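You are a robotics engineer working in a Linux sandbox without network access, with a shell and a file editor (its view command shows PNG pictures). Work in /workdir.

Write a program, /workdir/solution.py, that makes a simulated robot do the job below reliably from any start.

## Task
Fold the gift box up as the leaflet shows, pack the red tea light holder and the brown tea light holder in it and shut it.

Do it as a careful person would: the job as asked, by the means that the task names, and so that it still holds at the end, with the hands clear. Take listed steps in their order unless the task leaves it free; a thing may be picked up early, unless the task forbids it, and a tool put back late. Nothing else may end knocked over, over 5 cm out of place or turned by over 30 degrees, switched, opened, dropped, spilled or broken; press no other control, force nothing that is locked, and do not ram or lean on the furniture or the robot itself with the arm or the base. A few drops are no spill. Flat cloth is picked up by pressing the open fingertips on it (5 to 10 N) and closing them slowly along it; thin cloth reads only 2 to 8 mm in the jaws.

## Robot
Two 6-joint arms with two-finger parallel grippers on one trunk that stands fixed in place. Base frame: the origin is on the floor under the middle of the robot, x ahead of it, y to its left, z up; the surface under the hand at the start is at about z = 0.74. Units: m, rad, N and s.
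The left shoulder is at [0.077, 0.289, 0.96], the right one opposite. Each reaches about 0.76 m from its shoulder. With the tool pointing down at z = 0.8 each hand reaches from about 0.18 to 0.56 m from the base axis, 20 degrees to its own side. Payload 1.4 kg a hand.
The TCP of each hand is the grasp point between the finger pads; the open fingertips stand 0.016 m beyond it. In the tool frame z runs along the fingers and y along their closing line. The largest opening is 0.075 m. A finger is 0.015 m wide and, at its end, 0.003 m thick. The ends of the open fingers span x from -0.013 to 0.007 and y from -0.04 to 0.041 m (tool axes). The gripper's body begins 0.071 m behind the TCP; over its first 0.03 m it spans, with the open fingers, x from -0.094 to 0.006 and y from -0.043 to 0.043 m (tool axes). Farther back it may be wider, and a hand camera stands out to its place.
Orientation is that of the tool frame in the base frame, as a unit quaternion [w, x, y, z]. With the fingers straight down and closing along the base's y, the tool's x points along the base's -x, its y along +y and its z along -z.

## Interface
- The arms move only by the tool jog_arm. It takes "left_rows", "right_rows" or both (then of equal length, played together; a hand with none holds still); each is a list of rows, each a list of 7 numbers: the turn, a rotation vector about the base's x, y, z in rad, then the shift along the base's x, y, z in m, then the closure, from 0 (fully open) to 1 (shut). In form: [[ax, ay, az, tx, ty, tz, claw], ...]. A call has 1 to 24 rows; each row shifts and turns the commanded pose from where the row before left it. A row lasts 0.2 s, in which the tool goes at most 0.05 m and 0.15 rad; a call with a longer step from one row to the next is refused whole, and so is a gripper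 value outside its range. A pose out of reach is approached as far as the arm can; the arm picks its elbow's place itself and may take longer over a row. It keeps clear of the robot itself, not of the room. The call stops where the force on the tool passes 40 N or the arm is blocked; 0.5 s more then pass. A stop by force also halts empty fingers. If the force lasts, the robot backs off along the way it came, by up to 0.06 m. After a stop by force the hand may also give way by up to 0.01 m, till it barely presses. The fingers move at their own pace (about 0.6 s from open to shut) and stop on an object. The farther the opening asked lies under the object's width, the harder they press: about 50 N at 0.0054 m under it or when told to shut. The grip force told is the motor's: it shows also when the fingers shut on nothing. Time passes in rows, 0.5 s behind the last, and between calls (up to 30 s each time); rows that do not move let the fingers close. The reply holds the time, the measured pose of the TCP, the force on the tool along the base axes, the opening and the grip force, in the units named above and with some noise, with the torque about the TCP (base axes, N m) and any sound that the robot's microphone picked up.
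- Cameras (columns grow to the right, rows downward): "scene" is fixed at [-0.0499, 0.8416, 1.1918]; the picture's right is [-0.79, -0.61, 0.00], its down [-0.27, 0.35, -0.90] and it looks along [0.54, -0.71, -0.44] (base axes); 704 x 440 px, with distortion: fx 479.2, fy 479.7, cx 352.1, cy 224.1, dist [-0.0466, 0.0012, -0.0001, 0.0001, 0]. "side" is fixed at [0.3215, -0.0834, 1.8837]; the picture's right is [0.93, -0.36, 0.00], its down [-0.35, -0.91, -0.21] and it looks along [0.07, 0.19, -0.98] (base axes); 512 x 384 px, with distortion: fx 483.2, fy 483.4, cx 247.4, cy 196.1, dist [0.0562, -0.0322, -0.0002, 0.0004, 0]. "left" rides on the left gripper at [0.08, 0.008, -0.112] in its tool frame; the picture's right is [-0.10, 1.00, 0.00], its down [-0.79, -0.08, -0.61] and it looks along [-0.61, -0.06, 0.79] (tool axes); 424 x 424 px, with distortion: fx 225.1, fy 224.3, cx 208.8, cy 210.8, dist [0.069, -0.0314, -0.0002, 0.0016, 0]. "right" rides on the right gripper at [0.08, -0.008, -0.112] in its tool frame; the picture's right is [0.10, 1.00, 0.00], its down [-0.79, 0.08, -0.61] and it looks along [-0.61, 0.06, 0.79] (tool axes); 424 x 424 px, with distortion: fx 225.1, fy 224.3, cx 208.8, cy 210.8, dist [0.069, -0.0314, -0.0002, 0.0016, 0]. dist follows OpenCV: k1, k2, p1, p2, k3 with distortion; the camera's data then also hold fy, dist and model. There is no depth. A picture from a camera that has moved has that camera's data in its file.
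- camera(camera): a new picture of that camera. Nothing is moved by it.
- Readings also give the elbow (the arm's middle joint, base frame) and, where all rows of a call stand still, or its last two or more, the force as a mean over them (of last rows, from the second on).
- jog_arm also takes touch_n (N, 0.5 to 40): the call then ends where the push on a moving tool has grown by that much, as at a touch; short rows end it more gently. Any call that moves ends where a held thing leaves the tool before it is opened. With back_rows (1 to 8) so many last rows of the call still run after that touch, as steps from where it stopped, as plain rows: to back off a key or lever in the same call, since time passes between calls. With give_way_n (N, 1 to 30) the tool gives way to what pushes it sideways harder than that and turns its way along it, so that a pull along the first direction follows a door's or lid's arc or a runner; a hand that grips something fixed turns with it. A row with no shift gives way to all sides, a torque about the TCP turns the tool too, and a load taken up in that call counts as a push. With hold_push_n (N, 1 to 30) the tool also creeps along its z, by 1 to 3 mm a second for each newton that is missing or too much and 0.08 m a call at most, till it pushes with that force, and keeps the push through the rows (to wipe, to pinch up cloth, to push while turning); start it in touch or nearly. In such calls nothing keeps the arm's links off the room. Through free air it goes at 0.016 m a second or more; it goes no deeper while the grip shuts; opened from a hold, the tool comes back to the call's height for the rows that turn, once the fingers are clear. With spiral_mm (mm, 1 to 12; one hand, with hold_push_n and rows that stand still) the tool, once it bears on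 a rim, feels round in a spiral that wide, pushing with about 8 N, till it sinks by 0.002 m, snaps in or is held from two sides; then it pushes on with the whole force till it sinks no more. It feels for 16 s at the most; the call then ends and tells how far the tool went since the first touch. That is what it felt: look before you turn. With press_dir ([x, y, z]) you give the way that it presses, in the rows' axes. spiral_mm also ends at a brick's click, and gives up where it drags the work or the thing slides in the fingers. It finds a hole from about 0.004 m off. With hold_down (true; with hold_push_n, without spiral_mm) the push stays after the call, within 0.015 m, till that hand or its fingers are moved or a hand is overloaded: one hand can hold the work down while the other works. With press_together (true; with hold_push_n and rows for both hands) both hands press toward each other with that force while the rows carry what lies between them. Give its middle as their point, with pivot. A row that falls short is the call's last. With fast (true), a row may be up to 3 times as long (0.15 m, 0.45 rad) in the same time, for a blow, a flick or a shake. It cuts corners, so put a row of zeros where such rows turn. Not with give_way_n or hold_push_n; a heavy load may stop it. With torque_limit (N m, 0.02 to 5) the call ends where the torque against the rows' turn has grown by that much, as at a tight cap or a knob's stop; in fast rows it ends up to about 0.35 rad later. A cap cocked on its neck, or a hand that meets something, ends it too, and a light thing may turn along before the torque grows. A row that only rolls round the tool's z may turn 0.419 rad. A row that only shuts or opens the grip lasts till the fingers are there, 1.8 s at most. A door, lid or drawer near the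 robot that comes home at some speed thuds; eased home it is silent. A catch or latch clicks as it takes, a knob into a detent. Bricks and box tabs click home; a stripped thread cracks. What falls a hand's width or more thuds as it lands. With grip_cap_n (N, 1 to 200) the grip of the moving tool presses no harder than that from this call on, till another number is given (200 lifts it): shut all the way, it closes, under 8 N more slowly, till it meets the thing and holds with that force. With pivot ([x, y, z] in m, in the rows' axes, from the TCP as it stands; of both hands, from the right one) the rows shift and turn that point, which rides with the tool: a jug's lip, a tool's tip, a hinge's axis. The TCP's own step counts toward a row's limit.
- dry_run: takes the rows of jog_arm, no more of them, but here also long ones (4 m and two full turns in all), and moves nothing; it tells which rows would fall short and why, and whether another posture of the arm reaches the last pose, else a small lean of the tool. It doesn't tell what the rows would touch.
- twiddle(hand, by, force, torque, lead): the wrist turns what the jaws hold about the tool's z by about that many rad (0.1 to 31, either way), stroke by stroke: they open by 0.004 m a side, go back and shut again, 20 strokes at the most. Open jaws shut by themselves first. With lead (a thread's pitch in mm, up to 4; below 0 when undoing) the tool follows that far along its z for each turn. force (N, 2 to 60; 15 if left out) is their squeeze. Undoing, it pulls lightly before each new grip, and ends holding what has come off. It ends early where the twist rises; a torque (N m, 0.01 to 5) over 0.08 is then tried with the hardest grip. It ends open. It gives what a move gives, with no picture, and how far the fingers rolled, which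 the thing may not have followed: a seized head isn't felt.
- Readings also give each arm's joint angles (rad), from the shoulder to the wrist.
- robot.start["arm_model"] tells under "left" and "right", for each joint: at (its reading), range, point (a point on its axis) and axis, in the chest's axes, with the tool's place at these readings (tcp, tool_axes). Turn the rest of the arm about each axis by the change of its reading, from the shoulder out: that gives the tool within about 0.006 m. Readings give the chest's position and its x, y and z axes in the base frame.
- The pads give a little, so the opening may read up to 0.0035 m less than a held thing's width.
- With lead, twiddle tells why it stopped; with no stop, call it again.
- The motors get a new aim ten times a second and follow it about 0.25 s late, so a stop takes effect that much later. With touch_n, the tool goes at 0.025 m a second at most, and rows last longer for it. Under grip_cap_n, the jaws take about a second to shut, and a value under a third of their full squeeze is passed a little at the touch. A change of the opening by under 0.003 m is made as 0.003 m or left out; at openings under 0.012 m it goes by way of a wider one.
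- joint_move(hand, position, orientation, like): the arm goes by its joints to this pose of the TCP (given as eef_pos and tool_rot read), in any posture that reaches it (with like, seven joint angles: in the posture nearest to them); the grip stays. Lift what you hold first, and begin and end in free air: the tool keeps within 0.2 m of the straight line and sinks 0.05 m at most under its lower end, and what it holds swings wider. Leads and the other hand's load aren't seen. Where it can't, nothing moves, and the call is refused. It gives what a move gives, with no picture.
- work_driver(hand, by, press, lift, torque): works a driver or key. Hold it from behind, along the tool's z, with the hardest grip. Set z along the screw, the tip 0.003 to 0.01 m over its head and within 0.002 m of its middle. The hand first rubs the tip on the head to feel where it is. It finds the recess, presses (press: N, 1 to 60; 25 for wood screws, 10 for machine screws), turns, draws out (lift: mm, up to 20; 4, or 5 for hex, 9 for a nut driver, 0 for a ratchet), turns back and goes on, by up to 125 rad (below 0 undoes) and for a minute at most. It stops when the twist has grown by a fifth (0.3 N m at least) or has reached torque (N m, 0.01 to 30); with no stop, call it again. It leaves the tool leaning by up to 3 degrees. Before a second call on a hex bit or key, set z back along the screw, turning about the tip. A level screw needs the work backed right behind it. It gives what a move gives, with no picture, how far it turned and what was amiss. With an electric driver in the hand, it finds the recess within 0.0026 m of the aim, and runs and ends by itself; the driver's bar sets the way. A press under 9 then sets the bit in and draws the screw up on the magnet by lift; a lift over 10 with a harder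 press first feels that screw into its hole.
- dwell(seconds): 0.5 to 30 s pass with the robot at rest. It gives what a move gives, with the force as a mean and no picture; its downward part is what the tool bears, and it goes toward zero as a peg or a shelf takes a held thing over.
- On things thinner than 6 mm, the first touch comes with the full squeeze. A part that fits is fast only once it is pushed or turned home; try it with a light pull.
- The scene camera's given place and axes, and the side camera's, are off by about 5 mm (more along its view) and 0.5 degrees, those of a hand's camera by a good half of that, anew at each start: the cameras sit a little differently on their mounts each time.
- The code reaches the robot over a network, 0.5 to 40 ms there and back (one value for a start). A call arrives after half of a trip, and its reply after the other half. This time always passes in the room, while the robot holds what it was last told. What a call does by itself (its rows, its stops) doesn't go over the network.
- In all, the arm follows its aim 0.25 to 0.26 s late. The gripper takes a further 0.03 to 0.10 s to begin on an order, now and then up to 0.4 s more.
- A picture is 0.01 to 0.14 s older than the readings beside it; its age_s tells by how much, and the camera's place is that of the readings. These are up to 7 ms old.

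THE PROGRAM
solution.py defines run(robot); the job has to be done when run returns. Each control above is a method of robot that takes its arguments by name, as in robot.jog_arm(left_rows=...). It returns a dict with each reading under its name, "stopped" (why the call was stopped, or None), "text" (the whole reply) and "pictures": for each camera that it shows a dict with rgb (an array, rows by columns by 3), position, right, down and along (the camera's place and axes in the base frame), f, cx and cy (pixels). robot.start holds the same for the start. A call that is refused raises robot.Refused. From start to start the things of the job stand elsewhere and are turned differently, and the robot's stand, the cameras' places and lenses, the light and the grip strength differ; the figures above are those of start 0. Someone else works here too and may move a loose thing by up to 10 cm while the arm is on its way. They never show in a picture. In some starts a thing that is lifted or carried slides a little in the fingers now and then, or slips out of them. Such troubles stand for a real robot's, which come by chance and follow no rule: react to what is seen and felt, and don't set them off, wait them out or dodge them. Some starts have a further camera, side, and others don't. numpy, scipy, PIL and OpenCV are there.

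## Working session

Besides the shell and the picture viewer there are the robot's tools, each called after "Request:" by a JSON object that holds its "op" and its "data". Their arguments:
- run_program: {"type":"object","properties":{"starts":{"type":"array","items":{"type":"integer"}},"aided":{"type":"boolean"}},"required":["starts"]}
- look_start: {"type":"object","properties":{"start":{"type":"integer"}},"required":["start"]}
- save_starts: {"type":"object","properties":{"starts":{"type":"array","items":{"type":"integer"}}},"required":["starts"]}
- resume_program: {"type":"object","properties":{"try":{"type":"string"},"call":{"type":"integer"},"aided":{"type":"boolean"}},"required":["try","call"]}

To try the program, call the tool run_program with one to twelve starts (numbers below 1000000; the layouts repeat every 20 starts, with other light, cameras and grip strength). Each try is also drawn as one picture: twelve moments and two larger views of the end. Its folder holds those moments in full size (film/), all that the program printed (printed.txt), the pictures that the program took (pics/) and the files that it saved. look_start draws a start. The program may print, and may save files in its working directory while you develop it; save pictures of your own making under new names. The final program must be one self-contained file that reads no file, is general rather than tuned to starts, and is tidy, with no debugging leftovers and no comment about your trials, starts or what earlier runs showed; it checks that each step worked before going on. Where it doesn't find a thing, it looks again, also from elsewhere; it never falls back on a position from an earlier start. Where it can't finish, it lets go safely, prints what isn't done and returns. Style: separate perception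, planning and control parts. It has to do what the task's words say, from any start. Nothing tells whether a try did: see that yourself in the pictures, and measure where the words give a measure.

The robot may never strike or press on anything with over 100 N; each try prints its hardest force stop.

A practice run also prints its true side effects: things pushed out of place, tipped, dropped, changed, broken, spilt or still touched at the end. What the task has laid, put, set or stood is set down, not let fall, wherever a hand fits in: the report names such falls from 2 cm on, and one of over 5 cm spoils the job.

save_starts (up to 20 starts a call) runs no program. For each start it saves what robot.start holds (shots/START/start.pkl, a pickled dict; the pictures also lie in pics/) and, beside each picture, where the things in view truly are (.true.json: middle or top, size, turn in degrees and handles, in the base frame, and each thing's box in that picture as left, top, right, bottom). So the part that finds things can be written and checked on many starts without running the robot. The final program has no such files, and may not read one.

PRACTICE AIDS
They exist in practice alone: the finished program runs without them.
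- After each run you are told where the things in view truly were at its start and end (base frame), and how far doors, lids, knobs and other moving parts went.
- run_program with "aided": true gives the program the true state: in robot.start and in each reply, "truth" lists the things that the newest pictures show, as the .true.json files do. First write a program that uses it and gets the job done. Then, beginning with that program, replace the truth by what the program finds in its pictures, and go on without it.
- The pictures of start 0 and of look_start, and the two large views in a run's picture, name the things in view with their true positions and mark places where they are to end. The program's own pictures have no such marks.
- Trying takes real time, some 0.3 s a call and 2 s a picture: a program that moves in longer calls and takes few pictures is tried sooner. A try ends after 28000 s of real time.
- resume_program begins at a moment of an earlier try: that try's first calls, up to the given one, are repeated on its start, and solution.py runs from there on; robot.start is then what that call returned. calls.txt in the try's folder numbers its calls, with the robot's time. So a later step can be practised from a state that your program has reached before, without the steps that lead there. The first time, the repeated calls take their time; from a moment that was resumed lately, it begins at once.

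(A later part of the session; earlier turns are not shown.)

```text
truly, at the start (base frame, m): gift box middle [0.346, 0.027, 0.741], turned 5.0 degrees; tea light holder middle [0.383, -0.224, 0.749], turned 58.0 degrees; gift box inside top [0.346, 0.028, 0.743], turned 5.0 degrees; tea light holder middle [0.497, -0.266, 0.749], turned 178.0 degrees; gift box left side middle [0.236, 0.018, 0.741], turned to 0.0 degrees (shut 90.0, open 0.0); mill head middle [0.385, -0.343, 0.759], turned -90.0 degrees; maple band middle [0.275, -0.343, 0.746], turned -90.0 degrees; gift box left back ear middle [0.228, 0.122, 0.741], turned to 0.0 degrees (shut 90.0, open 0.0); gift box back wall middle [0.338, 0.132, 0.741], turned to -0.0 degrees (shut 90.0, open 0.0); gift box inner wall middle [0.359, -0.133, 0.741], turned to 0.0 degrees (shut 90.0, open 0.0); gift box left front ear middle [0.245, -0.089, 0.741], turned to -0.0 degrees (shut 90.0, open 0.0); gift box wall top middle [0.357, -0.106, 0.741], turned to -0.0 degrees (shut 90.0, open 0.0); gift box front wall middle [0.355, -0.079, 0.741], turned to -0.0 degrees (shut 90.0, open 0.0); mill collar middle [0.305, -0.438, 0.748], turned -90.0 degrees; gift box left lid wing middle [0.229, 0.227, 0.741], turned to 0.0 degrees (shut 90.0, open 0.0); gift box right side middle [0.456, 0.036, 0.741], turned to 0.0 degrees (shut 90.0, open 0.0)
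truly, at the end (base frame, m): gift box middle [0.321, -0.021, 0.741], turned -10.0 degrees; tea light holder middle [0.354, -0.026, 0.752], turned 148.0 degrees; gift box inside top [0.321, -0.019, 0.743], turned -10.0 degrees; tea light holder middle [0.281, -0.012, 0.752], turned -153.0 degrees; gift box lid middle [0.322, -0.014, 0.786], turned to 94.9 degrees (shut 90.0, open 0.0); gift box wall top middle [0.306, -0.098, 0.79], turned to 88.7 degrees (shut 90.0, open 0.0); gift box left lid wing middle [0.241, -0.001, 0.768], turned to 92.4 degrees (shut 90.0, open 0.0); gift box left side middle [0.235, -0.005, 0.766], turned to 89.9 degrees (shut 90.0, open 0.0); gift box back wall middle [0.335, 0.061, 0.766], turned to 87.5 degrees (shut 90.0, open 0.0); gift box left back ear middle [0.276, 0.067, 0.766], turned to 89.4 degrees (shut 90.0, open 0.0); gift box inner wall middle [0.307, -0.094, 0.766], turned to 90.4 degrees (shut 90.0, open 0.0); gift box lid flap middle [0.308, -0.09, 0.763], turned to 84.8 degrees (shut 90.0, open 0.0); gift box front wall middle [0.306, -0.101, 0.766], turned to 89.4 degrees (shut 90.0, open 0.0); gift box left front ear middle [0.25, -0.087, 0.766], turned to 89.6 degrees (shut 90.0, open 0.0); gift box right lid wing middle [0.401, -0.03, 0.768], turned to 94.5 degrees (shut 90.0, open 0.0); gift box right back ear middle [0.393, 0.046, 0.765], turned to 89.4 degrees (shut 90.0, open 0.0)
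truly, parts that move: gift box left side turns from 90 (shut) to 0 (open) degrees: 0 at the start, 0 to 146.6 on the way, 89.9 at the end; gift box left back ear turns from 90 (shut) to 0 (open) degrees: 0 at the start, -27.9 to 147.6 on the way, 89.4 at the end; gift box back wall turns from 90 (shut) to 0 (open) degrees: -0 at the start, -1.1 to 90.5 on the way, 87.5 at the end; gift box inner wall turns from 90 (shut) to 0 (open) degrees: 0 at the start, 0 to 114 on the way, 90.4 at the end; gift box left front ear turns from 90 (shut) to 0 (open) degrees: -0 at the start, -27.9 to 138.7 on the way, 89.6 at the end; gift box wall top turns from 90 (shut) to 0 (open) degrees: -0 at the start, -0.1 to 108 on the way, 88.7 at the end; gift box front wall turns from 90 (shut) to 0 (open) degrees: -0 at the start, -0.1 to 91.1 on the way, 89.4 at the end; gift box left lid wing turns from 90 (shut) to 0 (open) degrees: 0 at the start, 0 to 156.6 on the way, 92.4 at the end

start 202: the program ran to its end; ended at 2351 s after 893 calls; force stops 1, the hardest at 40 N; side effects: none; picture: runs/133_start202/film.png
truly, at the start (base frame, m): gift box middle [0.336, 0.161, 0.741], turned -8.0 degrees; tea light holder middle [0.25, -0.086, 0.749], turned 34.0 degrees; gift box inside top [0.336, 0.163, 0.743], turned -8.0 degrees; tea light holder middle [0.476, -0.152, 0.749], turned 171.0 degrees; gift box front wall middle [0.321, 0.057, 0.741], turned to -0.0 degrees (shut 90.0, open 0.0); gift box left side middle [0.226, 0.177, 0.741], turned to 0.0 degrees (shut 90.0, open 0.0); gift box wall top middle [0.317, 0.03, 0.741], turned to -0.0 degrees (shut 90.0, open 0.0); mill foot middle [0.455, -0.458, 0.827], turned -90.0 degrees; gift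 box left front ear middle [0.211, 0.071, 0.741], turned to -0.0 degrees (shut 90.0, open 0.0); gift box inner wall middle [0.313, 0.003, 0.741], turned to 0.0 degrees (shut 90.0, open 0.0); gift box right side middle [0.445, 0.145, 0.741], turned to 0.0 degrees (shut 90.0, open 0.0); mill barrel middle [0.44, -0.663, 0.775], turned -90.0 degrees; gift box back wall middle [0.351, 0.266, 0.741], turned to -0.0 degrees (shut 90.0, open 0.0); gift box right front ear middle [0.43, 0.039, 0.741], turned to -0.0 degrees (shut 90.0, open 0.0); pepper mill leaflet middle [0.583, -0.458, 0.887], turned -90.0 degrees; gift box left back ear middle [0.242, 0.282, 0.741], turned to 0.0 degrees (shut 90.0, open 0.0)
truly, at the end (base frame, m): gift box middle [0.346, 0.055, 0.741], turned -2.0 degrees; tea light holder middle [0.306, 0.058, 0.752], turned 63.0 degrees; gift box inside top [0.346, 0.057, 0.743], turned -2.0 degrees; tea light holder middle [0.383, 0.055, 0.752], turned -144.0 degrees; gift box lid middle [0.347, 0.061, 0.786], turned to 93.1 degrees (shut 90.0, open 0.0); gift box left lid wing middle [0.265, 0.061, 0.768], turned to 91.6 degrees (shut 90.0, open 0.0); gift box wall top middle [0.344, -0.023, 0.789], turned to 92.1 degrees (shut 90.0, open 0.0); gift box left side middle [0.26, 0.058, 0.766], turned to 89.5 degrees (shut 90.0, open 0.0); gift box left back ear middle [0.289, 0.136, 0.766], turned to 89.5 degrees (shut 90.0, open 0.0); gift box back wall middle [0.349, 0.137, 0.766], turned to 89.4 degrees (shut 90.0, open 0.0); gift box inner wall middle [0.344, -0.019, 0.766], turned to 87.0 degrees (shut 90.0, open 0.0); gift box lid flap middle [0.344, -0.016, 0.763], turned to 87.0 degrees (shut 90.0, open 0.0); gift box left front ear middle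 [0.287, -0.021, 0.766], turned to 89.6 degrees (shut 90.0, open 0.0); gift box front wall middle [0.344, -0.026, 0.766], turned to 89.4 degrees (shut 90.0, open 0.0); gift box right lid wing middle [0.426, 0.056, 0.768], turned to 96.6 degrees (shut 90.0, open 0.0); gift box right side middle [0.433, 0.053, 0.766], turned to 89.9 degrees (shut 90.0, open 0.0)
truly, parts that move: gift box front wall turns from 90 (shut) to 0 (open) degrees: -0 at the start, -0.2 to 90.7 on the way, 89.4 at the end; gift box left side turns from 90 (shut) to 0 (open) degrees: 0 at the start, 0 to 146.1 on the way, 89.5 at the end; gift box wall top turns from 90 (shut) to 0 (open) degrees: -0 at the start, -0.1 to 116.2 on the way, 92.1 at the end; gift box left front ear turns from 90 (shut) to 0 (open) degrees: -0 at the start, -27.9 to 139 on the way, 89.6 at the end; gift box inner wall turns from 90 (shut) to 0 (open) degrees: 0 at the start, 0 to 111.6 on the way, 87 at the end; gift box right side turns from 90 (shut) to 0 (open) degrees: 0 at the start, 0 to 148.7 on the way, 89.9 at the end; gift box back wall turns from 90 (shut) to 0 (open) degrees: -0 at the start, -0.7 to 90.5 on the way, 89.4 at the end; gift box right front ear turns from 90 (shut) to 0 (open) degrees: -0 at the start, -30.1 to 139 on the way, 89.6 at the end

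start 207: the program ran to its end; ended at 2698 s after 1082 calls; force stops 0; side effects: none; picture: runs/133_start207/film.png
truly, at the start (base frame, m): gift box middle [0.27, 0.169, 0.741], turned 1.0 degrees; tea light holder middle [0.193, -0.068, 0.749], turned -67.0 degrees; gift box inside top [0.27, 0.171, 0.743], turned 1.0 degrees; tea light holder middle [0.313, -0.107, 0.749], turned 39.0 degrees; pepper mill leaflet middle [0.533, -0.458, 0.887], turned -90.0 degrees; mill foot middle [0.405, -0.458, 0.827], turned -90.0 degrees; gift box back wall middle [0.269, 0.275, 0.741], turned to -0.0 degrees (shut 90.0, open 0.0); gift box right back ear middle [0.379, 0.275, 0.741], turned to 0.0 degrees (shut 90.0, open 0.0); gift box leaflet middle [0.526, 0.208, 0.887], turned -89.0 degrees; mill knob middle [0.355, -0.338, 0.75], turned -90.0 degrees; gift box right side middle [0.38, 0.17, 0.741], turned to 0.0 degrees (shut 90.0, open 0.0); gift box lid middle [0.268, 0.375, 0.741], turned to 0.0 degrees (shut 90.0, open 0.0); gift box right lid wing middle [0.368, 0.379, 0.741], turned to 0.0 degrees (shut 90.0, open 0.0); mill collar middle [0.255, -0.338, 0.748], turned -90.0 degrees; gift box left back ear middle [0.158, 0.273, 0.741], turned to 0.0 degrees (shut 90.0, open 0.0); gift box left side middle [0.159, 0.168, 0.741], turned to 0.0 degrees (shut 90.0, open 0.0)
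truly, at the end (base frame, m): gift box middle [0.348, 0.085, 0.741], turned -1.0 degrees; tea light holder middle [0.313, 0.086, 0.752], turned -85.0 degrees; gift box inside top [0.348, 0.087, 0.743], turned -1.0 degrees; tea light holder middle [0.378, 0.089, 0.752], turned -57.0 degrees; gift box lid middle [0.348, 0.091, 0.786], turned to 93.6 degrees (shut 90.0, open 0.0); gift box back wall middle [0.35, 0.167, 0.766], turned to 88.8 degrees (shut 90.0, open 0.0); gift box right back ear middle [0.41, 0.163, 0.766], turned to 89.5 degrees (shut 90.0, open 0.0); gift box left back ear middle [0.29, 0.165, 0.766], turned to 89.5 degrees (shut 90.0, open 0.0); gift box right lid wing middle [0.428, 0.087, 0.768], turned to 96.2 degrees (shut 90.0, open 0.0); gift box right side middle [0.435, 0.084, 0.766], turned to 89.5 degrees (shut 90.0, open 0.0); gift box leaflet middle [0.526, 0.208, 0.887], turned -89.0 degrees; gift box left lid wing middle [0.267, 0.091, 0.768], turned to 91.4 degrees (shut 90.0, open 0.0); gift box wall top middle [0.347, 0.007, 0.79], turned to 89.9 degrees (shut 90.0, open 0.0); gift box left side middle [0.262, 0.087, 0.766], turned to 89.8 degrees (shut 90.0, open 0.0); gift box lid flap middle [0.347, 0.015, 0.763], turned to 86.3 degrees (shut 90.0, open 0.0); gift box inner wall middle [0.347, 0.011, 0.766], turned to 89.3 degrees (shut 90.0, open 0.0)
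truly, parts that move: gift box back wall turns from 90 (shut) to 0 (open) degrees: -0 at the start, -0.6 to 90.5 on the way, 88.8 at the end; gift box right back ear turns from 90 (shut) to 0 (open) degrees: 0 at the start, -27.9 to 147.8 on the way, 89.5 at the end; gift box right side turns from 90 (shut) to 0 (open) degrees: 0 at the start, 0 to 146.6 on the way, 89.5 at the end; gift box lid turns from 90 (shut) to 0 (open) degrees: 0 at the start, -0.7 to 93.6 on the way, 93.6 at the end; gift box right lid wing turns from 90 (shut) to 0 (open) degrees: 0 at the start, 0 to 162.5 on the way, 96.2 at the end; gift box left back ear turns from 90 (shut) to 0 (open) degrees: 0 at the start, -34.1 to 146.8 on the way, 89.5 at the end; gift box left side turns from 90 (shut) to 0 (open) degrees: 0 at the start, 0 to 148 on the way, 89.8 at the end; gift box front wall turns from 90 (shut) to 0 (open) degrees: -0 at the start, -0.2 to 90.9 on the way, 89.4 at the end
```

```bash
cd /workdir && tools/h 133 | cut -c1-200
```

```text
== start190 896 === MARK D t 2344 B90 RB90 D92 RW97  strokes 24 slides 10
33 MOVED gift box leaflet [7. 0. 0.] since 32
149 HITCH stopped in row 2 (right hand): the force on the tool passed its limit at 40 N (the readings are from after the stop); th
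== start191 657 === MARK fail t 1650 LB-8 L86 RB-8 R strokes 13 slides 5
312 HITCH row 2 (row 2: joint 6 at its end (1 is at the shoulder); short by 0.01 m and 0.07 rad) 
346 HITCH the jaws missed the card 
388 HITCH stopped in row 12 (right hand): the held thing left the tool; the commanded pose is now the measured one 
493 HITCH stopped in row 11 (right hand): the held thing left the tool; the commanded pose is now the measured one 
522 HITCH stopped in row 10 (right hand): the held thing left the tool; the commanded pose is now the measured one 
551 HITCH stopped in row 10 (right hand): the held thing left the tool; the commanded pose is now the measured one 
605 HITCH no free way 
625 MOVED gift box leaflet [13. -3. -3.] since 501
644 HITCH stopped in row 16 (right hand): the held thing left the tool; the commanded pose is now the measured one 
UNFINISHED 6 attempts have failed
== start192 818 === MARK D t 2152 B89 L90 LB90 F89 R strokes 23 slides 6
== start193 1036 === MARK D t 2593 R90 RB90 RF90 B90 strokes 33 slides 10
598 loose 
== start194 902 === MARK D t 2369 L90 LB89 B88 LF90  strokes 18 slides 4
748 HITCH stopped in row 5 (right hand): the held thing left the tool; the commanded pose is now the measured one 
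797 HITCH the box has moved 
== start195 806 === MARK D t 2046 I86 P86 T94 LF90 F strokes 20 slides 4
729 HITCH the box was not recognised 
== start196 759 === MARK fail t 1844 L86 LF84 LB87 R strokes 9 slides 3
359 HITCH row 1 (row 1: the arm would meet the other arm; short by 0.005 m and 0.0 rad) 
UNFINISHED 7 attempts have failed
== start197 787 === MARK D t 2116 P87 RW97 D93 LF90  strokes 23 slides 3
== start198 771 === MARK D t 2083 L90 LB89 LF90 B88  strokes 21 slides 6
== start199 842 === MARK D t 2215 L90 LB89 B88 I90 L strokes 22 slides 8
== start202 892 === MARK D t 2350 F89 L90 T92 LF90 I strokes 25 slides 8
== start207 1081 === MARK D t 2697 B89 RB90 R90 D94  strokes 31 slides 9
536 HITCH row 2 (row 2: the arm would meet the other arm; short by 0.007 m and 0.0 rad) 
```

```bash
cd /workdir; awk '$1>=262 && $1<=395' runs/133_start191/out.txt | sed 's/the commanded pose is now the measured one//; s/ *err \[.*//' | cut -c1-200
```

```text
262 top 43.0 54.5 | l [  12.3 -121.3    1. ] F[  0   5 -16] f17 w54 g7 | LB-10 L85 RB-13 R88 I13 LF-10 T34 RF-13
268   look l q0.90/0.98 j[-1 -6  2] T=18~(16)
270   look l q0.95/0.99 j[ 4 -1 -1] T=17(16)
270 === MARK T t 881 LB-10 L85 RB-13 R88 LF-10 T16 RF-13 (345, 180, 1, 0.0, 0)
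270 plan right 0.6 Twist(name='near front ear', flip=1, pitch=-12, limit=75) [  4.  105.    1.5] | l [ 50.4 -68.1 124.7] F[0 0 0] f10 w75 g0 | LB-10 L85 RB-13 R88 LF-10 T16 RF-13
272   look l q0.91/0.99 j[-1 -1  2]
280   look r q0.90/0.98 j[ 3 -3 -4]
287 grip | r [ -93.8 -118.4   29. ] F[-1  0  2] f2 w2 g17 | LB-10 L87 RB-13 R88 LF-10 T16 RF-13?
288 begun | r [ -74.3 -122.3   31.7] F[0 0 0] f2 w5 g17 | LB-10 L86 RB-13 R88 LF2 T16 RF-13?
289 turned 75 | r [ -25.3 -118.1   35.5] F[-3  3  0] f12 w19 g17 | B2 LB-10 L70 RB-13 R88 LF3 T16 RF-13?
296   look r q0.88/0.93 j[-52  -9  -1] L=83(71) LF=19~(-2)
299   look l q0.73/0.95 j[ 5  0 -4] L=83(71) LF=19~(-2)
301   look l q0.79/0.95 j[-5  3 -1] L=83(71) LF=21~(-2) LB=-8~(-10)
303   look l q0.81/0.97 j[ 0 -2  2] L=83(71) LF=21~(-2) LB=-19~(-10)
303 plan right 0.6 Twist(name='near front ear', flip=-1, pitch=-12, limit=140) [  0.  184.    1.5] | l [-96.6 -28.1 139.3] F[0 0 0] f4 w75 g0 | LB-10 L71 RB-13 R88 LF-2 T16 RF-13
305   look l q0.93/0.96 j[ 4 -3  0] L=83(71) LF=28~(-2?) LB=-10~(-10)
311   look r q0.80/0.95 j[ 7 -2 -1] L=83(71) LF=10~(-2) LB=-10~(-10)
312 HALT row 2 (row 2: joint 6 at its end (1 is at the shoulder); short by 0.01 m and 0.07 rad) | r [ -77.2 -105.4   64.8] F[0 0 0] f9 w48 g0 | LB-10 L71 RB-13 R88? LF-2 T16 RF-13?
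312 HITCH row 2 (row 2: joint 6 at its end (1 is at the shoulder); short by 0.01 m and 0.07 rad) | r [ -77.2 -105.4   64.8] F[0 0 0] f9 w48 g0 | LB-10 L71 RB-13 R88? LF-2 T16 RF-13?
319   look l q0.88/0.96 j[-6  3 -2] L=83(71) LF=14~(-2) LB=-10~(-10)
322   look l q0.94/0.99 j[ 2  0 -2] LF=-2~(-2) LB=-9~(-10)
324   look l q0.93/0.95 j[-5  1 -2] LF=-2(-2) LB=-9(-10)
324 slide left Pinch(name='near side', flip=-1, pitch=0, along=0) [366. 164.] 30.0 0.8 | l [-127.3  -85.9  130. ] F[0 0 0] f4 w75 g0 | LB-10 L71 RB-13 R88 LF-2 T16 RF-13
326   look l q0.96/0.99 j[ 3 -2  3]
333   look l q0.75/0.97 j[-6  8  7] L=71(86)
333 plan right 0.8 Twist(name='near front ear', flip=-1, pitch=-12, limit=140) [ 50.  184.    1.5] | l [-22.4 -15.2 137.4] F[0 0 0] f3 w74 g0 | LB-10 L86 RB-13 R88 LF-2 T16 RF-13
335   look l q0.91/0.98 j[ 10 -14  -8] L=71(86)
340   look r q0.75/0.92 j[ 5 -6  3] L=73(86) LF=-1~(-2)
345 grip | r [ -88.5 -105.2   29.6] F[0 0 1] f1 w3 g13 | LB-10 L88 RB-13 R88? T16 RF-13?
346 begun | r [ -59.7 -112.6   36.6] F[-1  2 -1] f7 w16 g18 | B2 LB-10 L84 RB-13 R88? LF2 T16 RF-13?
346 HITCH the jaws missed the card | r [ -59.7 -112.6   36.6] F[-1  2 -1] f7 w16 g18 | B2 LB-10 L84 RB-13 R88? LF2 T16 RF-13?
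348 HALT stopped in row 3 (right hand): the held thing left the tool;  | l [ 44.4 182.   44.4] F[0 0 0] f0 w0 g38 | LB-10 L88 RB-13 R88 LF15 T16 RF-13
357   look l q0.94/0.97 j[ 42 -58  -2] L=82(86) LF=19~(2)
360   look l q0.97/0.93 j[1 2 0] L=82(86) LF=3~(2)
362   look l q0.91/0.95 j[-3  1 -2] LF=0(2)
362 slide left Pinch(name='near side', flip=-1, pitch=0, along=0) [366. 197.] 45.0 0.8 | l [-116.8  -43.   130.9] F[0 0 0] f7 w75 g0 | LB-10 L86 RB-13 R88 LF2 T16 RF-13
364   look l q0.88/0.98 j[ 3 -2  1]
372   look l q0.93/0.97 j[ 3 -1  0]
372 plan right 0.9 Twist(name='near front ear', flip=-1, pitch=-12, limit=140) [  4.  105.    1.5] | l [-35.5 -52.1 132.3] F[0 0 0] f1 w74 g0 | LB-10 L86 RB-13 R88 LF2 T15 RF-13
374   look l q0.91/0.99 j[ 1 -3  1]
381   look r q0.91/0.94 j[-2  3  0]
386 grip | r [ -86.5 -105.3   27.2] F[-1  0  2] f1 w3 g14 | LB-10 L88 RB-13 R88 T15 RF-13?
387 begun | r [ -46.9 -112.8   37.8] F[-2  2  1] f2 w14 g17 | B3 LB-10 L82 RB-13 R88 LF2 T15 RF-13?
388 HALT stopped in row 12 (right hand): the held thing left the tool;  | r [-21.3 -93.1  44.5] F[0 0 0] f12 w13 g1 | LB-8 L76 RB-12 R88 LF33 T15 RF-13?
388 HITCH stopped in row 12 (right hand): the held thing left the tool;  | r [-21.3 -93.1  44.5] F[0 0 0] f12 w13 g1 | LB-8 L76 RB-12 R88 LF33 T15 RF-13?
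```

```bash
cd /workdir && grep -n "MARK" runs/133_start196/out.txt | cut -c1-150; awk '$1>=345 && $1<=470' runs/133_start196/out.txt | sed 's/the commanded pose is now the measured one//; s/ *err \[.*//; s/ L[FB][0-9?-]*//g; s/ R[FB][0-9?-]*//g' | cut -c1-170
```

```text
22:20 === MARK survey t 34  (411, -18, 0, 19.0, 0)
41:84 === MARK S1 t 248 L86 LF-9 LB-9 (409, -17, 0, 18.0, 0)
87:230 === MARK S2 t 702 L84 LF-6 LB-9 RB-31 R92 RF-31 (316, -82, 1, 27.0, 0)
94:247 === MARK T t 753 L84 LF-6 LB-9 RB-31 R92 T2 I15 RF-31 (317, -83, 1, 27.0, 0)
103:272 === MARK E1 t 816 L86 LF83 LB-8 RB-31 R92 T2 I15 RF-31 (317, -83, 1, 27.0, 0)
115:305 === MARK E2 t 900 L86 LF83 LB-8 RB-31 R89 T2 I15 RF82 (364, -43, 1, 14.0, 0)
132:353 === MARK E3 t 1015 L86 LF83 LB88 RB-30 R89 T2 I15 RF82 (364, -43, 1, 14.0, 0)
151:402 === MARK E4 t 1121 L86 LF83 LB88 RB88 R89 T2 I15 RF82 (363, -43, 1, 14.0, 0)
413:759 === MARK fail t 1844 L86 LF84 LB87 RB87 R88 F52 T29 I75 RF86 (315, 9, 0, 13.0, 0)
351   look l q0.87/0.99 j[ 0  0 -1]=88~(88)=88~(82)
353   look l q0.93/0.98 j[-1  0 -1] T=15(2)=88(88)=85~(82)
353 === MARK E3 t 1015 L86 R89 T2 I15 (364, -43, 1, 14.0, 0)
353 plan left 0.8 Twist(name='far back ear', flip=1, pitch=0, limit=148) [   4.  -105.     1.5] | l [-77.3  34.  147.4] F[0 0 0] f5 w75 g0 | L86 R89 T2 I15?
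355   look r q0.89/0.99 j[-2 -2  0] T=15(2) I=0(15)=88~(82)
359 HALT row 1 (row 1: the arm would meet the other arm; short by 0.005 m and 0.0 rad) | r [   1.7 -105.    12.1] F[0 0 0] f1 w0 g40 | L86 R89 T2 I15
359 HITCH row 1 (row 1: the arm would meet the other arm; short by 0.005 m and 0.0 rad) | r [   1.7 -105.    12.1] F[0 0 0] f1 w0 g40 | L86 R89 T2 I15
360 HALT row 5 (row 5: the arm would meet the other arm; short by 0.006 m and 0.0 rad) | l [-77.6  33.1 147.6] F[0 0 0] f2 w75 g0 | L86 R89 T2 I15
363 HALT row 1 (row 1: the arm would meet the other arm; short by 0.011 m and 0.0 rad) | l [-77.6  33.1 147.6] F[0 0 0] f2 w75 g0 | L86 R89 T2 I15
366 HALT row 1 (row 1: the arm would meet the other arm; short by 0.011 m and 0.0 rad) | l [-77.7  32.9 147.6] F[0 0 0] f3 w75 g0 | L86 R89 T2 I15
369 HALT row 1 (row 1: the arm would meet the other arm; short by 0.015 m and 0.0 rad) | l [-77.8  32.8 147.6] F[0 0 0] f2 w75 g0 | L86 R89 T2 I15
372 HALT row 1 (row 1: the arm would meet the other arm; short by 0.012 m and 0.0 rad) | l [-77.6  31.4 147.1] F[0 0 0] f6 w75 g0 | L86 R89 T2 I15
378   look l q0.90/0.99 j[-1  1  0] T=16(2) I=0(15) R=85(89)=87~(82)
378 plan left 0.8 Twist(name='far back ear', flip=1, pitch=0, limit=148) [   4.  -105.     1.5] | l [ -1.9  54.4 232.7] F[0 0 0] f1 w75 g0 | L86 R89 T2 I15
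381   look r q0.92/0.99 j[1 0 0] T=15(2) I=0(15)=82~(82)
386   look l q0.88/0.98 j[-1 -1  0] T=15(2) I=0(15)=90~(82)
390 grip | l [108.3 113.1  29. ] F[-1  0  1] f1 w3 g20 | L86 R89 T2 I15
391 begun | l [ 66.1 115.2  30.4] F[0 0 0] f4 w3 g20 | L86 R89 T2 I15
392 turned 148 | l [63.2 39.3 30.8] F[0 1 1] f10 w3 g20 | L86 R88 T2 I15
400   look r q0.91/0.97 j[-1  0 -2]=82~(82)=88~(88)
402   look r q0.92/0.99 j[ 0 -2  1]=83(82?)=88(88)
402 === MARK E4 t 1121 L86 R89 T2 I15 (363, -43, 1, 14.0, 0)
402 plan right 0.7 RollOver(flip=-1, pitch=0, along=-25, roll=-36, turn=40) [-31.   40.    1.5] | r [  1.2 100.  139.6] F[0 0 0] f6 w75 g0 | L86 R89 T2? I15?
405   look l q0.89/1.00 j[3 3 1] T=15(2) I=0(15)
411   look r q0.89/0.95 j[2 2 2] T=15(2) I=0(15)
416 start | r [ -25.8 -193.     2.3] F[0 0 0] f5 w30 g0 | L86 R89 T2 I15
418 under | r [ -25.5 -171.4    4. ] F[ 0  0 -1] f3 w30 g0 | L86 R89 T2 I16
423 lifted | r [ -23.8 -119.3   75. ] F[0 2 1] f9 w30 g1 | L86 R87 F47 T10 I27
425 in -36 | r [ -25.5 -138.7   57.7] F[0 1 0] f1 w24 g0 | L85 R87 F36 T6 I21
426 in -22 | r [ -23.9 -138.5   42.3] F[ 0  1 -1] f5 w24 g1 | L85 R87 F30 T4 I19
427 in -8 | r [ -25.1 -129.9   27.7] F[ 0  1 -2] f2 w24 g1 | L85 R87 F29 T4 I18
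428 in 2.0 | r [ -23.7 -124.6   19.6] F[ 0  1 -2] f6 w24 g0 | L85 R87 F29 T4 I18
429 in 2.0 | r [ -24.9 -123.4   19.3] F[ 0  1 -1] f4 w24 g0 | L85 R87 F29 T4 I18
430 in 2.0 | r [ -25.4 -123.7   19.1] F[-1  0 -1] f5 w24 g1 | L85 R87 F29 T4 I18
431 clamped | r [ -24.6 -116.6   27.4] F[ 0 -1  0] f4 w3 g52 | L85 R87 F38 T12 I6
435 part | r [ -24.1 -124.5   15.2] F[ 0 -1 -8] f6 w3 g52 | L85 R87 F20 T60 I3
436 turned | r [ -24.3 -125.9   10.7] F[  0  -1 -10] f17 w2 g52 | L85 R89 F8 T109 I12
438 back | r [ -24.2 -127.3   17.2] F[0 0 2] f7 w2 g52 | L85 R90 F14 T68 I8
441   look l q0.92/0.99 j[-1  0  0]
441   look l q0.92/0.99 j[-1  1  0] F=15~(14) T=57~(65) I=15(10)
441 plan right 0.5 RollOver(flip=-1, pitch=0, along=0, roll=-42, turn=0.0) [ 0.  54.8  4. ] | l [ -0.9  52.8 236.5] F[0 0 0] f11 w75 g0 | L85 R90 F14 T65 I10
443   look l q0.81/0.98 j[1 3 0] F=25~(14) T=37~(65) I=16(10)
449   look r q0.77/0.94 j[-2 -2  0] F=26~(14) T=17(65) I=16(10)
452 start | r [  -0.2 -125.2   11.3] F[0 0 0] f2 w75 g0 | L85 R90 F13 T65 I10
453 raised 37.5 | r [   0.4 -122.9   11.5] F[ 0  3 -1] f5 w75 g1 | L85 R90 F17 T65 I10
454 raised 48.6 | r [   0.6 -118.8   21.6] F[ 0  6 -2] f9 w75 g2 | L85 R89 F30 T65 I10
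455 raised 59.7 | r [   0.9 -112.3   30.8] F[ 1 10 -4] f13 w75 g2 | L85 R88 F43 T65 I10
456 raised 70.8 | r [  1.  -76.9  46.8] F[ 0  7 -6] f25 w75 g0 | L84 R87 F91 T63 I10
457 raised 81.9 | r [  1.4 -76.3  47. ] F[  0   6 -10] f13 w74 g0 | L84 R86 F91 T63 I11
458 raised 93.0 | r [  1.4 -76.3  47.4] F[  0   6 -14] f15 w74 g0 | L84 R86 F91 T63 I11
459 raised 93 | r [  1.5 -76.4  47.3] F[ -1   6 -17] f20 w74 g0 | L84 R86 F91 T63 I11
460 fold | r [ -6.1 -80.1  -0.4] F[ 0  0 -3] f4 w60 g0 | L86 R86 F58 T80 I17
461 fold | r [ -9.2 -82.2   9.9] F[ 1 -3  7] f5 w51 g12 | L86 B3 R86 F46 T67 I16
462 fold | r [ -9.9 -78.9  33.8] F[ 2 -3  9] f10 w51 g10 | L86 B11 R86 F47 T66 I17
463 fold | r [ -9.3 -78.2  37.6] F[ 3 -2  7] f10 w51 g10 | L85 B11 R86 F59 T67 I17
464 slip 3 | r [  6.8 -97.8  35.5] F[0 0 0] f1 w37 g0 | L84 R86 F55 T52 I10
466 fold | r [ 18.7 -92.8  40. ] F[1 1 1] f2 w37 g1 | L83 R85 F61 T52 I10
467 fold | r [ 19.3 -88.3  36. ] F[-1  2 -2] f3 w30 g1 | L83 R85 F67 T47 I10
468 fold | r [  6.3 -83.4  17.9] F[-2  2 -3] f4 w28 g2 | L82 R85 F72 T43 I9
469 fold | r [  3.7 -81.5  15. ] F[-2  2 -4] f8 w28 g2 | L82 R85 F73 T43 I9
470 fold | r [  4.1 -81.7  14.5] F[-3  2 -7] f8 w29 g5 | L82 R85 F73 T44 I9
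```

```bash
cd /workdir && for f in runs/133_*/out.txt runs/126_*/out.txt; do echo -n "${f:5:12} "; grep " raised \|plan .*RollOver.*turn=0.0" $f | head -8 | sed -E 's/.*plan (.).*flip=(-?1), pitch=(-?[0-9]+), along=(-?[0-9]+), roll=(-?[0-9]+).*/\1 f\2 p\3 a\4 r\5/; s/.*raised ([0-9]+)[.0-9]* \| . \[ *[-0-9.]+ +(-?[0-9]+)\.[0-9]* +(-?[0-9]+)\.[0-9]* *\] F\[ *[-0-9]+ +([-0-9]+) +([-0-9]+)\].* F([0-9]+)\??( .*|$)/(\2,\3 \4N F\6)/' | tr '\n' ' ' | cut -c1-200; echo; done
```

```text
133_start190 r f-1 p12 a0 r-36 (-120,4 0N F16) (-114,14 1N F31) (-104,24 2N F48) (-99,27 2N F56) (-93,31 3N F67) (-83,34 3N F84) (-81,36 3N F88) 

133_start191 
133_start192 r f-1 p12 a0 r-42 (-114,11 0N F26) (-107,20 1N F41) (-103,25 2N F48) (-100,28 3N F55) (-89,34 3N F75) (-80,38 4N F90) (-79,39 4N F91) 

133_start193 r f-1 p12 a0 r-42 (-120,6 1N F17) (-113,11 2N F28) (-105,21 1N F44) (-102,27 2N F49) (-96,30 3N F62) (-81,39 4N F89) (-79,40 5N F91) 

133_start194 r f-1 p12 a0 r-42 (-118,5 0N F18) (-111,16 1N F34) (-107,22 2N F42) (-102,26 3N F51) (-90,33 3N F73) (-81,40 4N F88) (-79,40 4N F91) 

133_start195 r f-1 p12 a-20 r-42 (-120,7 1N F19) (-112,17 2N F35) (-106,24 3N F46) (-101,27 3N F56) (-94,31 4N F69) (-83,34 5N F87) (-82,34 5N F89) 

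133_start196 r f-1 p0 a0 r-42 (-122,11 3N F17) (-118,21 6N F30) (-112,30 10N F43) (-76,46 7N F91) (-76,47 6N F91) (-76,47 6N F91) (-76,47 6N F91) 

133_start197 r f-1 p12 a0 r-42 (-116,8 0N F22) (-109,18 1N F37) (-105,23 1N F45) (-101,27 2N F52) (-93,32 3N F68) (-82,35 4N F87) (-82,34 3N F88) 

133_start198 r f-1 p12 a0 r-42 (-120,6 1N F16) (-114,14 2N F29) (-108,22 3N F42) (-101,27 4N F52) (-91,34 5N F72) (-82,35 5N F87) (-81,36 5N F89) 

133_start199 r f-1 p12 a0 r-42 (-119,6 0N F20) (-111,18 0N F37) (-106,24 2N F47) (-101,27 3N F55) (-88,34 3N F80) (-82,36 3N F90) (-81,36 3N F91) 

133_start202 r f-1 p12 a-20 r-42 (-118,5 0N F18) (-111,16 0N F34) (-106,22 1N F43) (-102,26 2N F51) (-93,32 3N F70) (-82,37 3N F89) (-81,38 4N F91) 

133_start207 r f-1 p12 a0 r-42 (-118,5 0N F18) (-112,16 0N F33) (-108,22 1N F42) (-102,27 2N F53) (-90,33 3N F74) (-82,35 3N F87) (-81,37 3N F90) 

126_start176 
126_start177 r f-1 p12 a0 r-42 (-116,6 0N F21) (-108,19 1N F39) (-105,23 1N F46) (-102,27 2N F51) (-92,32 3N F71) (-82,34 4N F88) (-81,34 4N F90) 

126_start178 r f-1 p12 a0 r-42 (-118,6 1N F18) (-111,17 1N F34) (-106,23 2N F44) (-101,27 3N F52) (-88,34 3N F77) (-82,35 3N F86) (-81,36 4N F88) 

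126_start179 r f-1 p12 a0 r-42 (-117,6 0N F22) (-112,15 0N F35) (-105,23 1N F46) (-102,25 2N F54) (-90,32 1N F77) (-82,38 2N F91) (-82,38 3N F91) 

126_start182 r f-1 p12 a0 r-42 (-120,4 0N F16) (-113,16 1N F33) (-108,23 3N F44) (-102,28 4N F54) (-89,34 4N F76) (-82,36 4N F89) (-81,36 4N F91) 

126_start183 r f-1 p12 a0 r-42 (-118,7 0N F19) (-110,18 1N F36) (-106,23 2N F44) (-101,28 2N F54) (-91,34 3N F71) (-81,38 4N F88) (-80,37 4N F88) 

126_start184 r f-1 p12 a0 r-42 (-118,6 0N F17) (-112,17 1N F33) (-107,23 2N F42) (-102,28 4N F51) (-92,33 5N F69) (-82,37 5N F88) (-80,38 5N F91) 

126_start185 r f-1 p12 a0 r-42 (-120,5 0N F16) (-112,17 1N F35) (-107,22 2N F43) (-102,27 4N F54) (-91,33 4N F74) (-81,37 4N F91) (-81,36 4N F91) 

126_start186 r f-1 p12 a0 r-42 (-120,4 0N F17) (-113,13 0N F32) (-106,22 1N F46) (-102,26 2N F54) (-91,32 2N F74) (-81,38 2N F91) (-80,39 3N F91) 

126_start187 r f-1 p12 a0 r-42 (-119,11 2N F21) (-109,20 4N F39) (-103,24 4N F47) (-101,27 4N F52) (-87,35 5N F78) (-83,36 5N F85) (-80,36 5N F88) 

126_start188 r f-1 p12 a0 r-42 (-120,5 1N F16) (-114,12 1N F28) (-107,21 2N F42) (-102,26 3N F50) (-92,32 3N F71) (-82,35 3N F88) (-82,35 3N F88) 

126_start189 r f-1 p12 a0 r-42 (-120,7 1N F18) (-113,13 1N F31) (-107,21 2N F42) (-103,25 3N F50) (-91,32 2N F73) (-81,38 3N F91) (-81,37 4N F91) 
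```

```bash
cd /workdir && for f in $(grep -l " flat |" runs/*/out.txt); do echo -n "${f:5:12} "; grep -B4 -A4 " flat |" $f | grep -o " [TI]-\?[0-9]\+?\? \| flat \|MARK T" | tr -d '\n'; echo; done | tail -8; echo; for f in runs/133_*/out.txt runs/126_*/out.txt runs/121_*/out.txt; do echo -n "${f:5:12} "; grep "MARK T" $f | grep -o " [TI]-\?[0-9]\+" | tr -d '\n'; echo -n " est "; grep -B1 "MARK T" $f | head -1 | grep -o " [TI]=[0-9]*" | tr -d '\n'; echo -n " | "; grep " begun " $f | grep -o " w[0-9]*" | tr -d '\n';  echo -n " | "; grep " turned [0-9]" $f | grep -o " w[0-9]*" | tr -d '\n'; echo; done
```

```text
098_start86/  I7  flat  T3 MARK T I5  I5 
112_start151  T5  I20  flat  I5 MARK T T2  I12  T2  I12 

133_start190  T7 I8 est  T=14 I= |  w2 w2 w2 w2 |  w2 w2 w3 w2
133_start191  T16 est  T=17 |  w5 w16 w14 w2 w2 w10 w9 w9 w6 w13 |  w19 w2 w2 w23
133_start192  I8 T6 est  T=11 I=1 |  w2 w2 w2 w3 |  w2 w2 w2 w3
133_start193  T5 I11 est  T=16 I=0 |  w2 w2 w2 w2 |  w2 w2 w2 w2
133_start194  T8 I6 est  T=14 I=0 |  w3 w2 w2 w3 w2 w3 |  w3 w2 w2 w3 w2 w3
133_start195  I10 T7 est  T=15 I=0 |  w3 w2 w2 w2 w2 |  w3 w2 w2 w3 w2
133_start196  T2 I15 est  T=13 I=0 |  w3 w3 w3 w3 w3 |  w3 w3 w3 w3 w3
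133_start197  I8 T7 est  T=13 I= |  w3 w2 w3 w3 w3 w3 |  w3 w2 w3 w3 w3 w3
133_start198  I9 T7 est  T=14 I=0 |  w2 w2 w2 w3 |  w3 w2 w2 w3
133_start199  I3 T11 est  T=12 |  w2 w3 w2 w3 |  w2 w3 w2 w3
133_start202  T8 I7 est  T=13 I=1 |  w2 w3 w2 w2 |  w2 w3 w2 w2
133_start207  T8 I7 est  T=12 I=0 |  w2 w2 w2 w2 w3 |  w2 w2 w2 w2 w3
126_start176  est  |  | 
126_start177  I7 T9 est  T=13 I=0 |  w2 w2 w2 w2 w2 w2 |  w2 w2 w2 w2 w2 w3
126_start178  T9 I6 est  T=14 I= |  w2 w3 w2 w2 |  w2 w3 w2 w2
126_start179  T7 I9 est  T=13 I=0 |  w2 w2 w2 w3 |  w2 w2 w2 w3
126_start182  T8 I6 est  T=12 I=0 |  w2 w3 w2 w3 |  w2 w3 w2 w3
126_start183  I7 T7 est  T=12 I= |  w2 w2 w2 w2 |  w2 w2 w2 w2
126_start184  T9 I4 est  T=12 I= |  w2 w2 w2 w2 |  w2 w2 w3 w2
126_start185  T6 I10 est  T=14 I=0 |  w3 w3 w3 w3 w2 |  w3 w3 w3 w3 w2
126_start186  T9 I7 est  T=15 I=0 |  w3 w2 w2 w3 w2 |  w3 w2 w2 w3 w2
126_start187  I8 T8 est  T=14 I=1 |  w3 w3 w3 w2 w2 w3 |  w3 w3 w3 w2 w2 w3
126_start188  I12 T4 est  T=14 I=0 |  w2 w3 w2 w2 w3 |  w2 w3 w2 w2 w3
126_start189  T10 I5 est  T=14 I=0 |  w3 w2 w2 w2 w2 w2 w3 |  w3 w2 w2 w3 w2 w2 w3
121_start121  I10 T6 est  T=15 I=0 |  w3 w3 w3 w3 w3 w2 |  w3 w3 w3 w3 w3 w3
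121_start124  T8 I8 est  T=13 I=0 |  w2 w2 w2 w3 w3 w2 |  w2 w2 w2 w3 w3 w3
121_start127  I9 T8 est  T=13 I=0 |  w3 w3 w3 w2 w3 w3 |  w3 w3 w3 w2 w3 w3
121_start140  T3 I8 est  T=11 I=1 |  w2 w2 w2 w2 |  w2 w2 w2 w2
121_start141  I7 T8 est  T=11 I=0 |  w2 w2 w2 w2 w2 w2 |  w2 w2 w2 w2 w2 w2
121_start160  T10 I2 est  T=15 |  w2 w2 w2 w2 |  w2 w2 w2 w2
121_start161  T6 I10 est  T=13 I=1 |  w3 w2 w3 w3 w3 w3 |  w3 w2 w3 w3 w3 w3
121_start181  I10 T6 est  T=13 I= |  w3 w2 w3 w3 w2 w3 w3 |  w3 w2 w3 w3 w2 w3 w3
```

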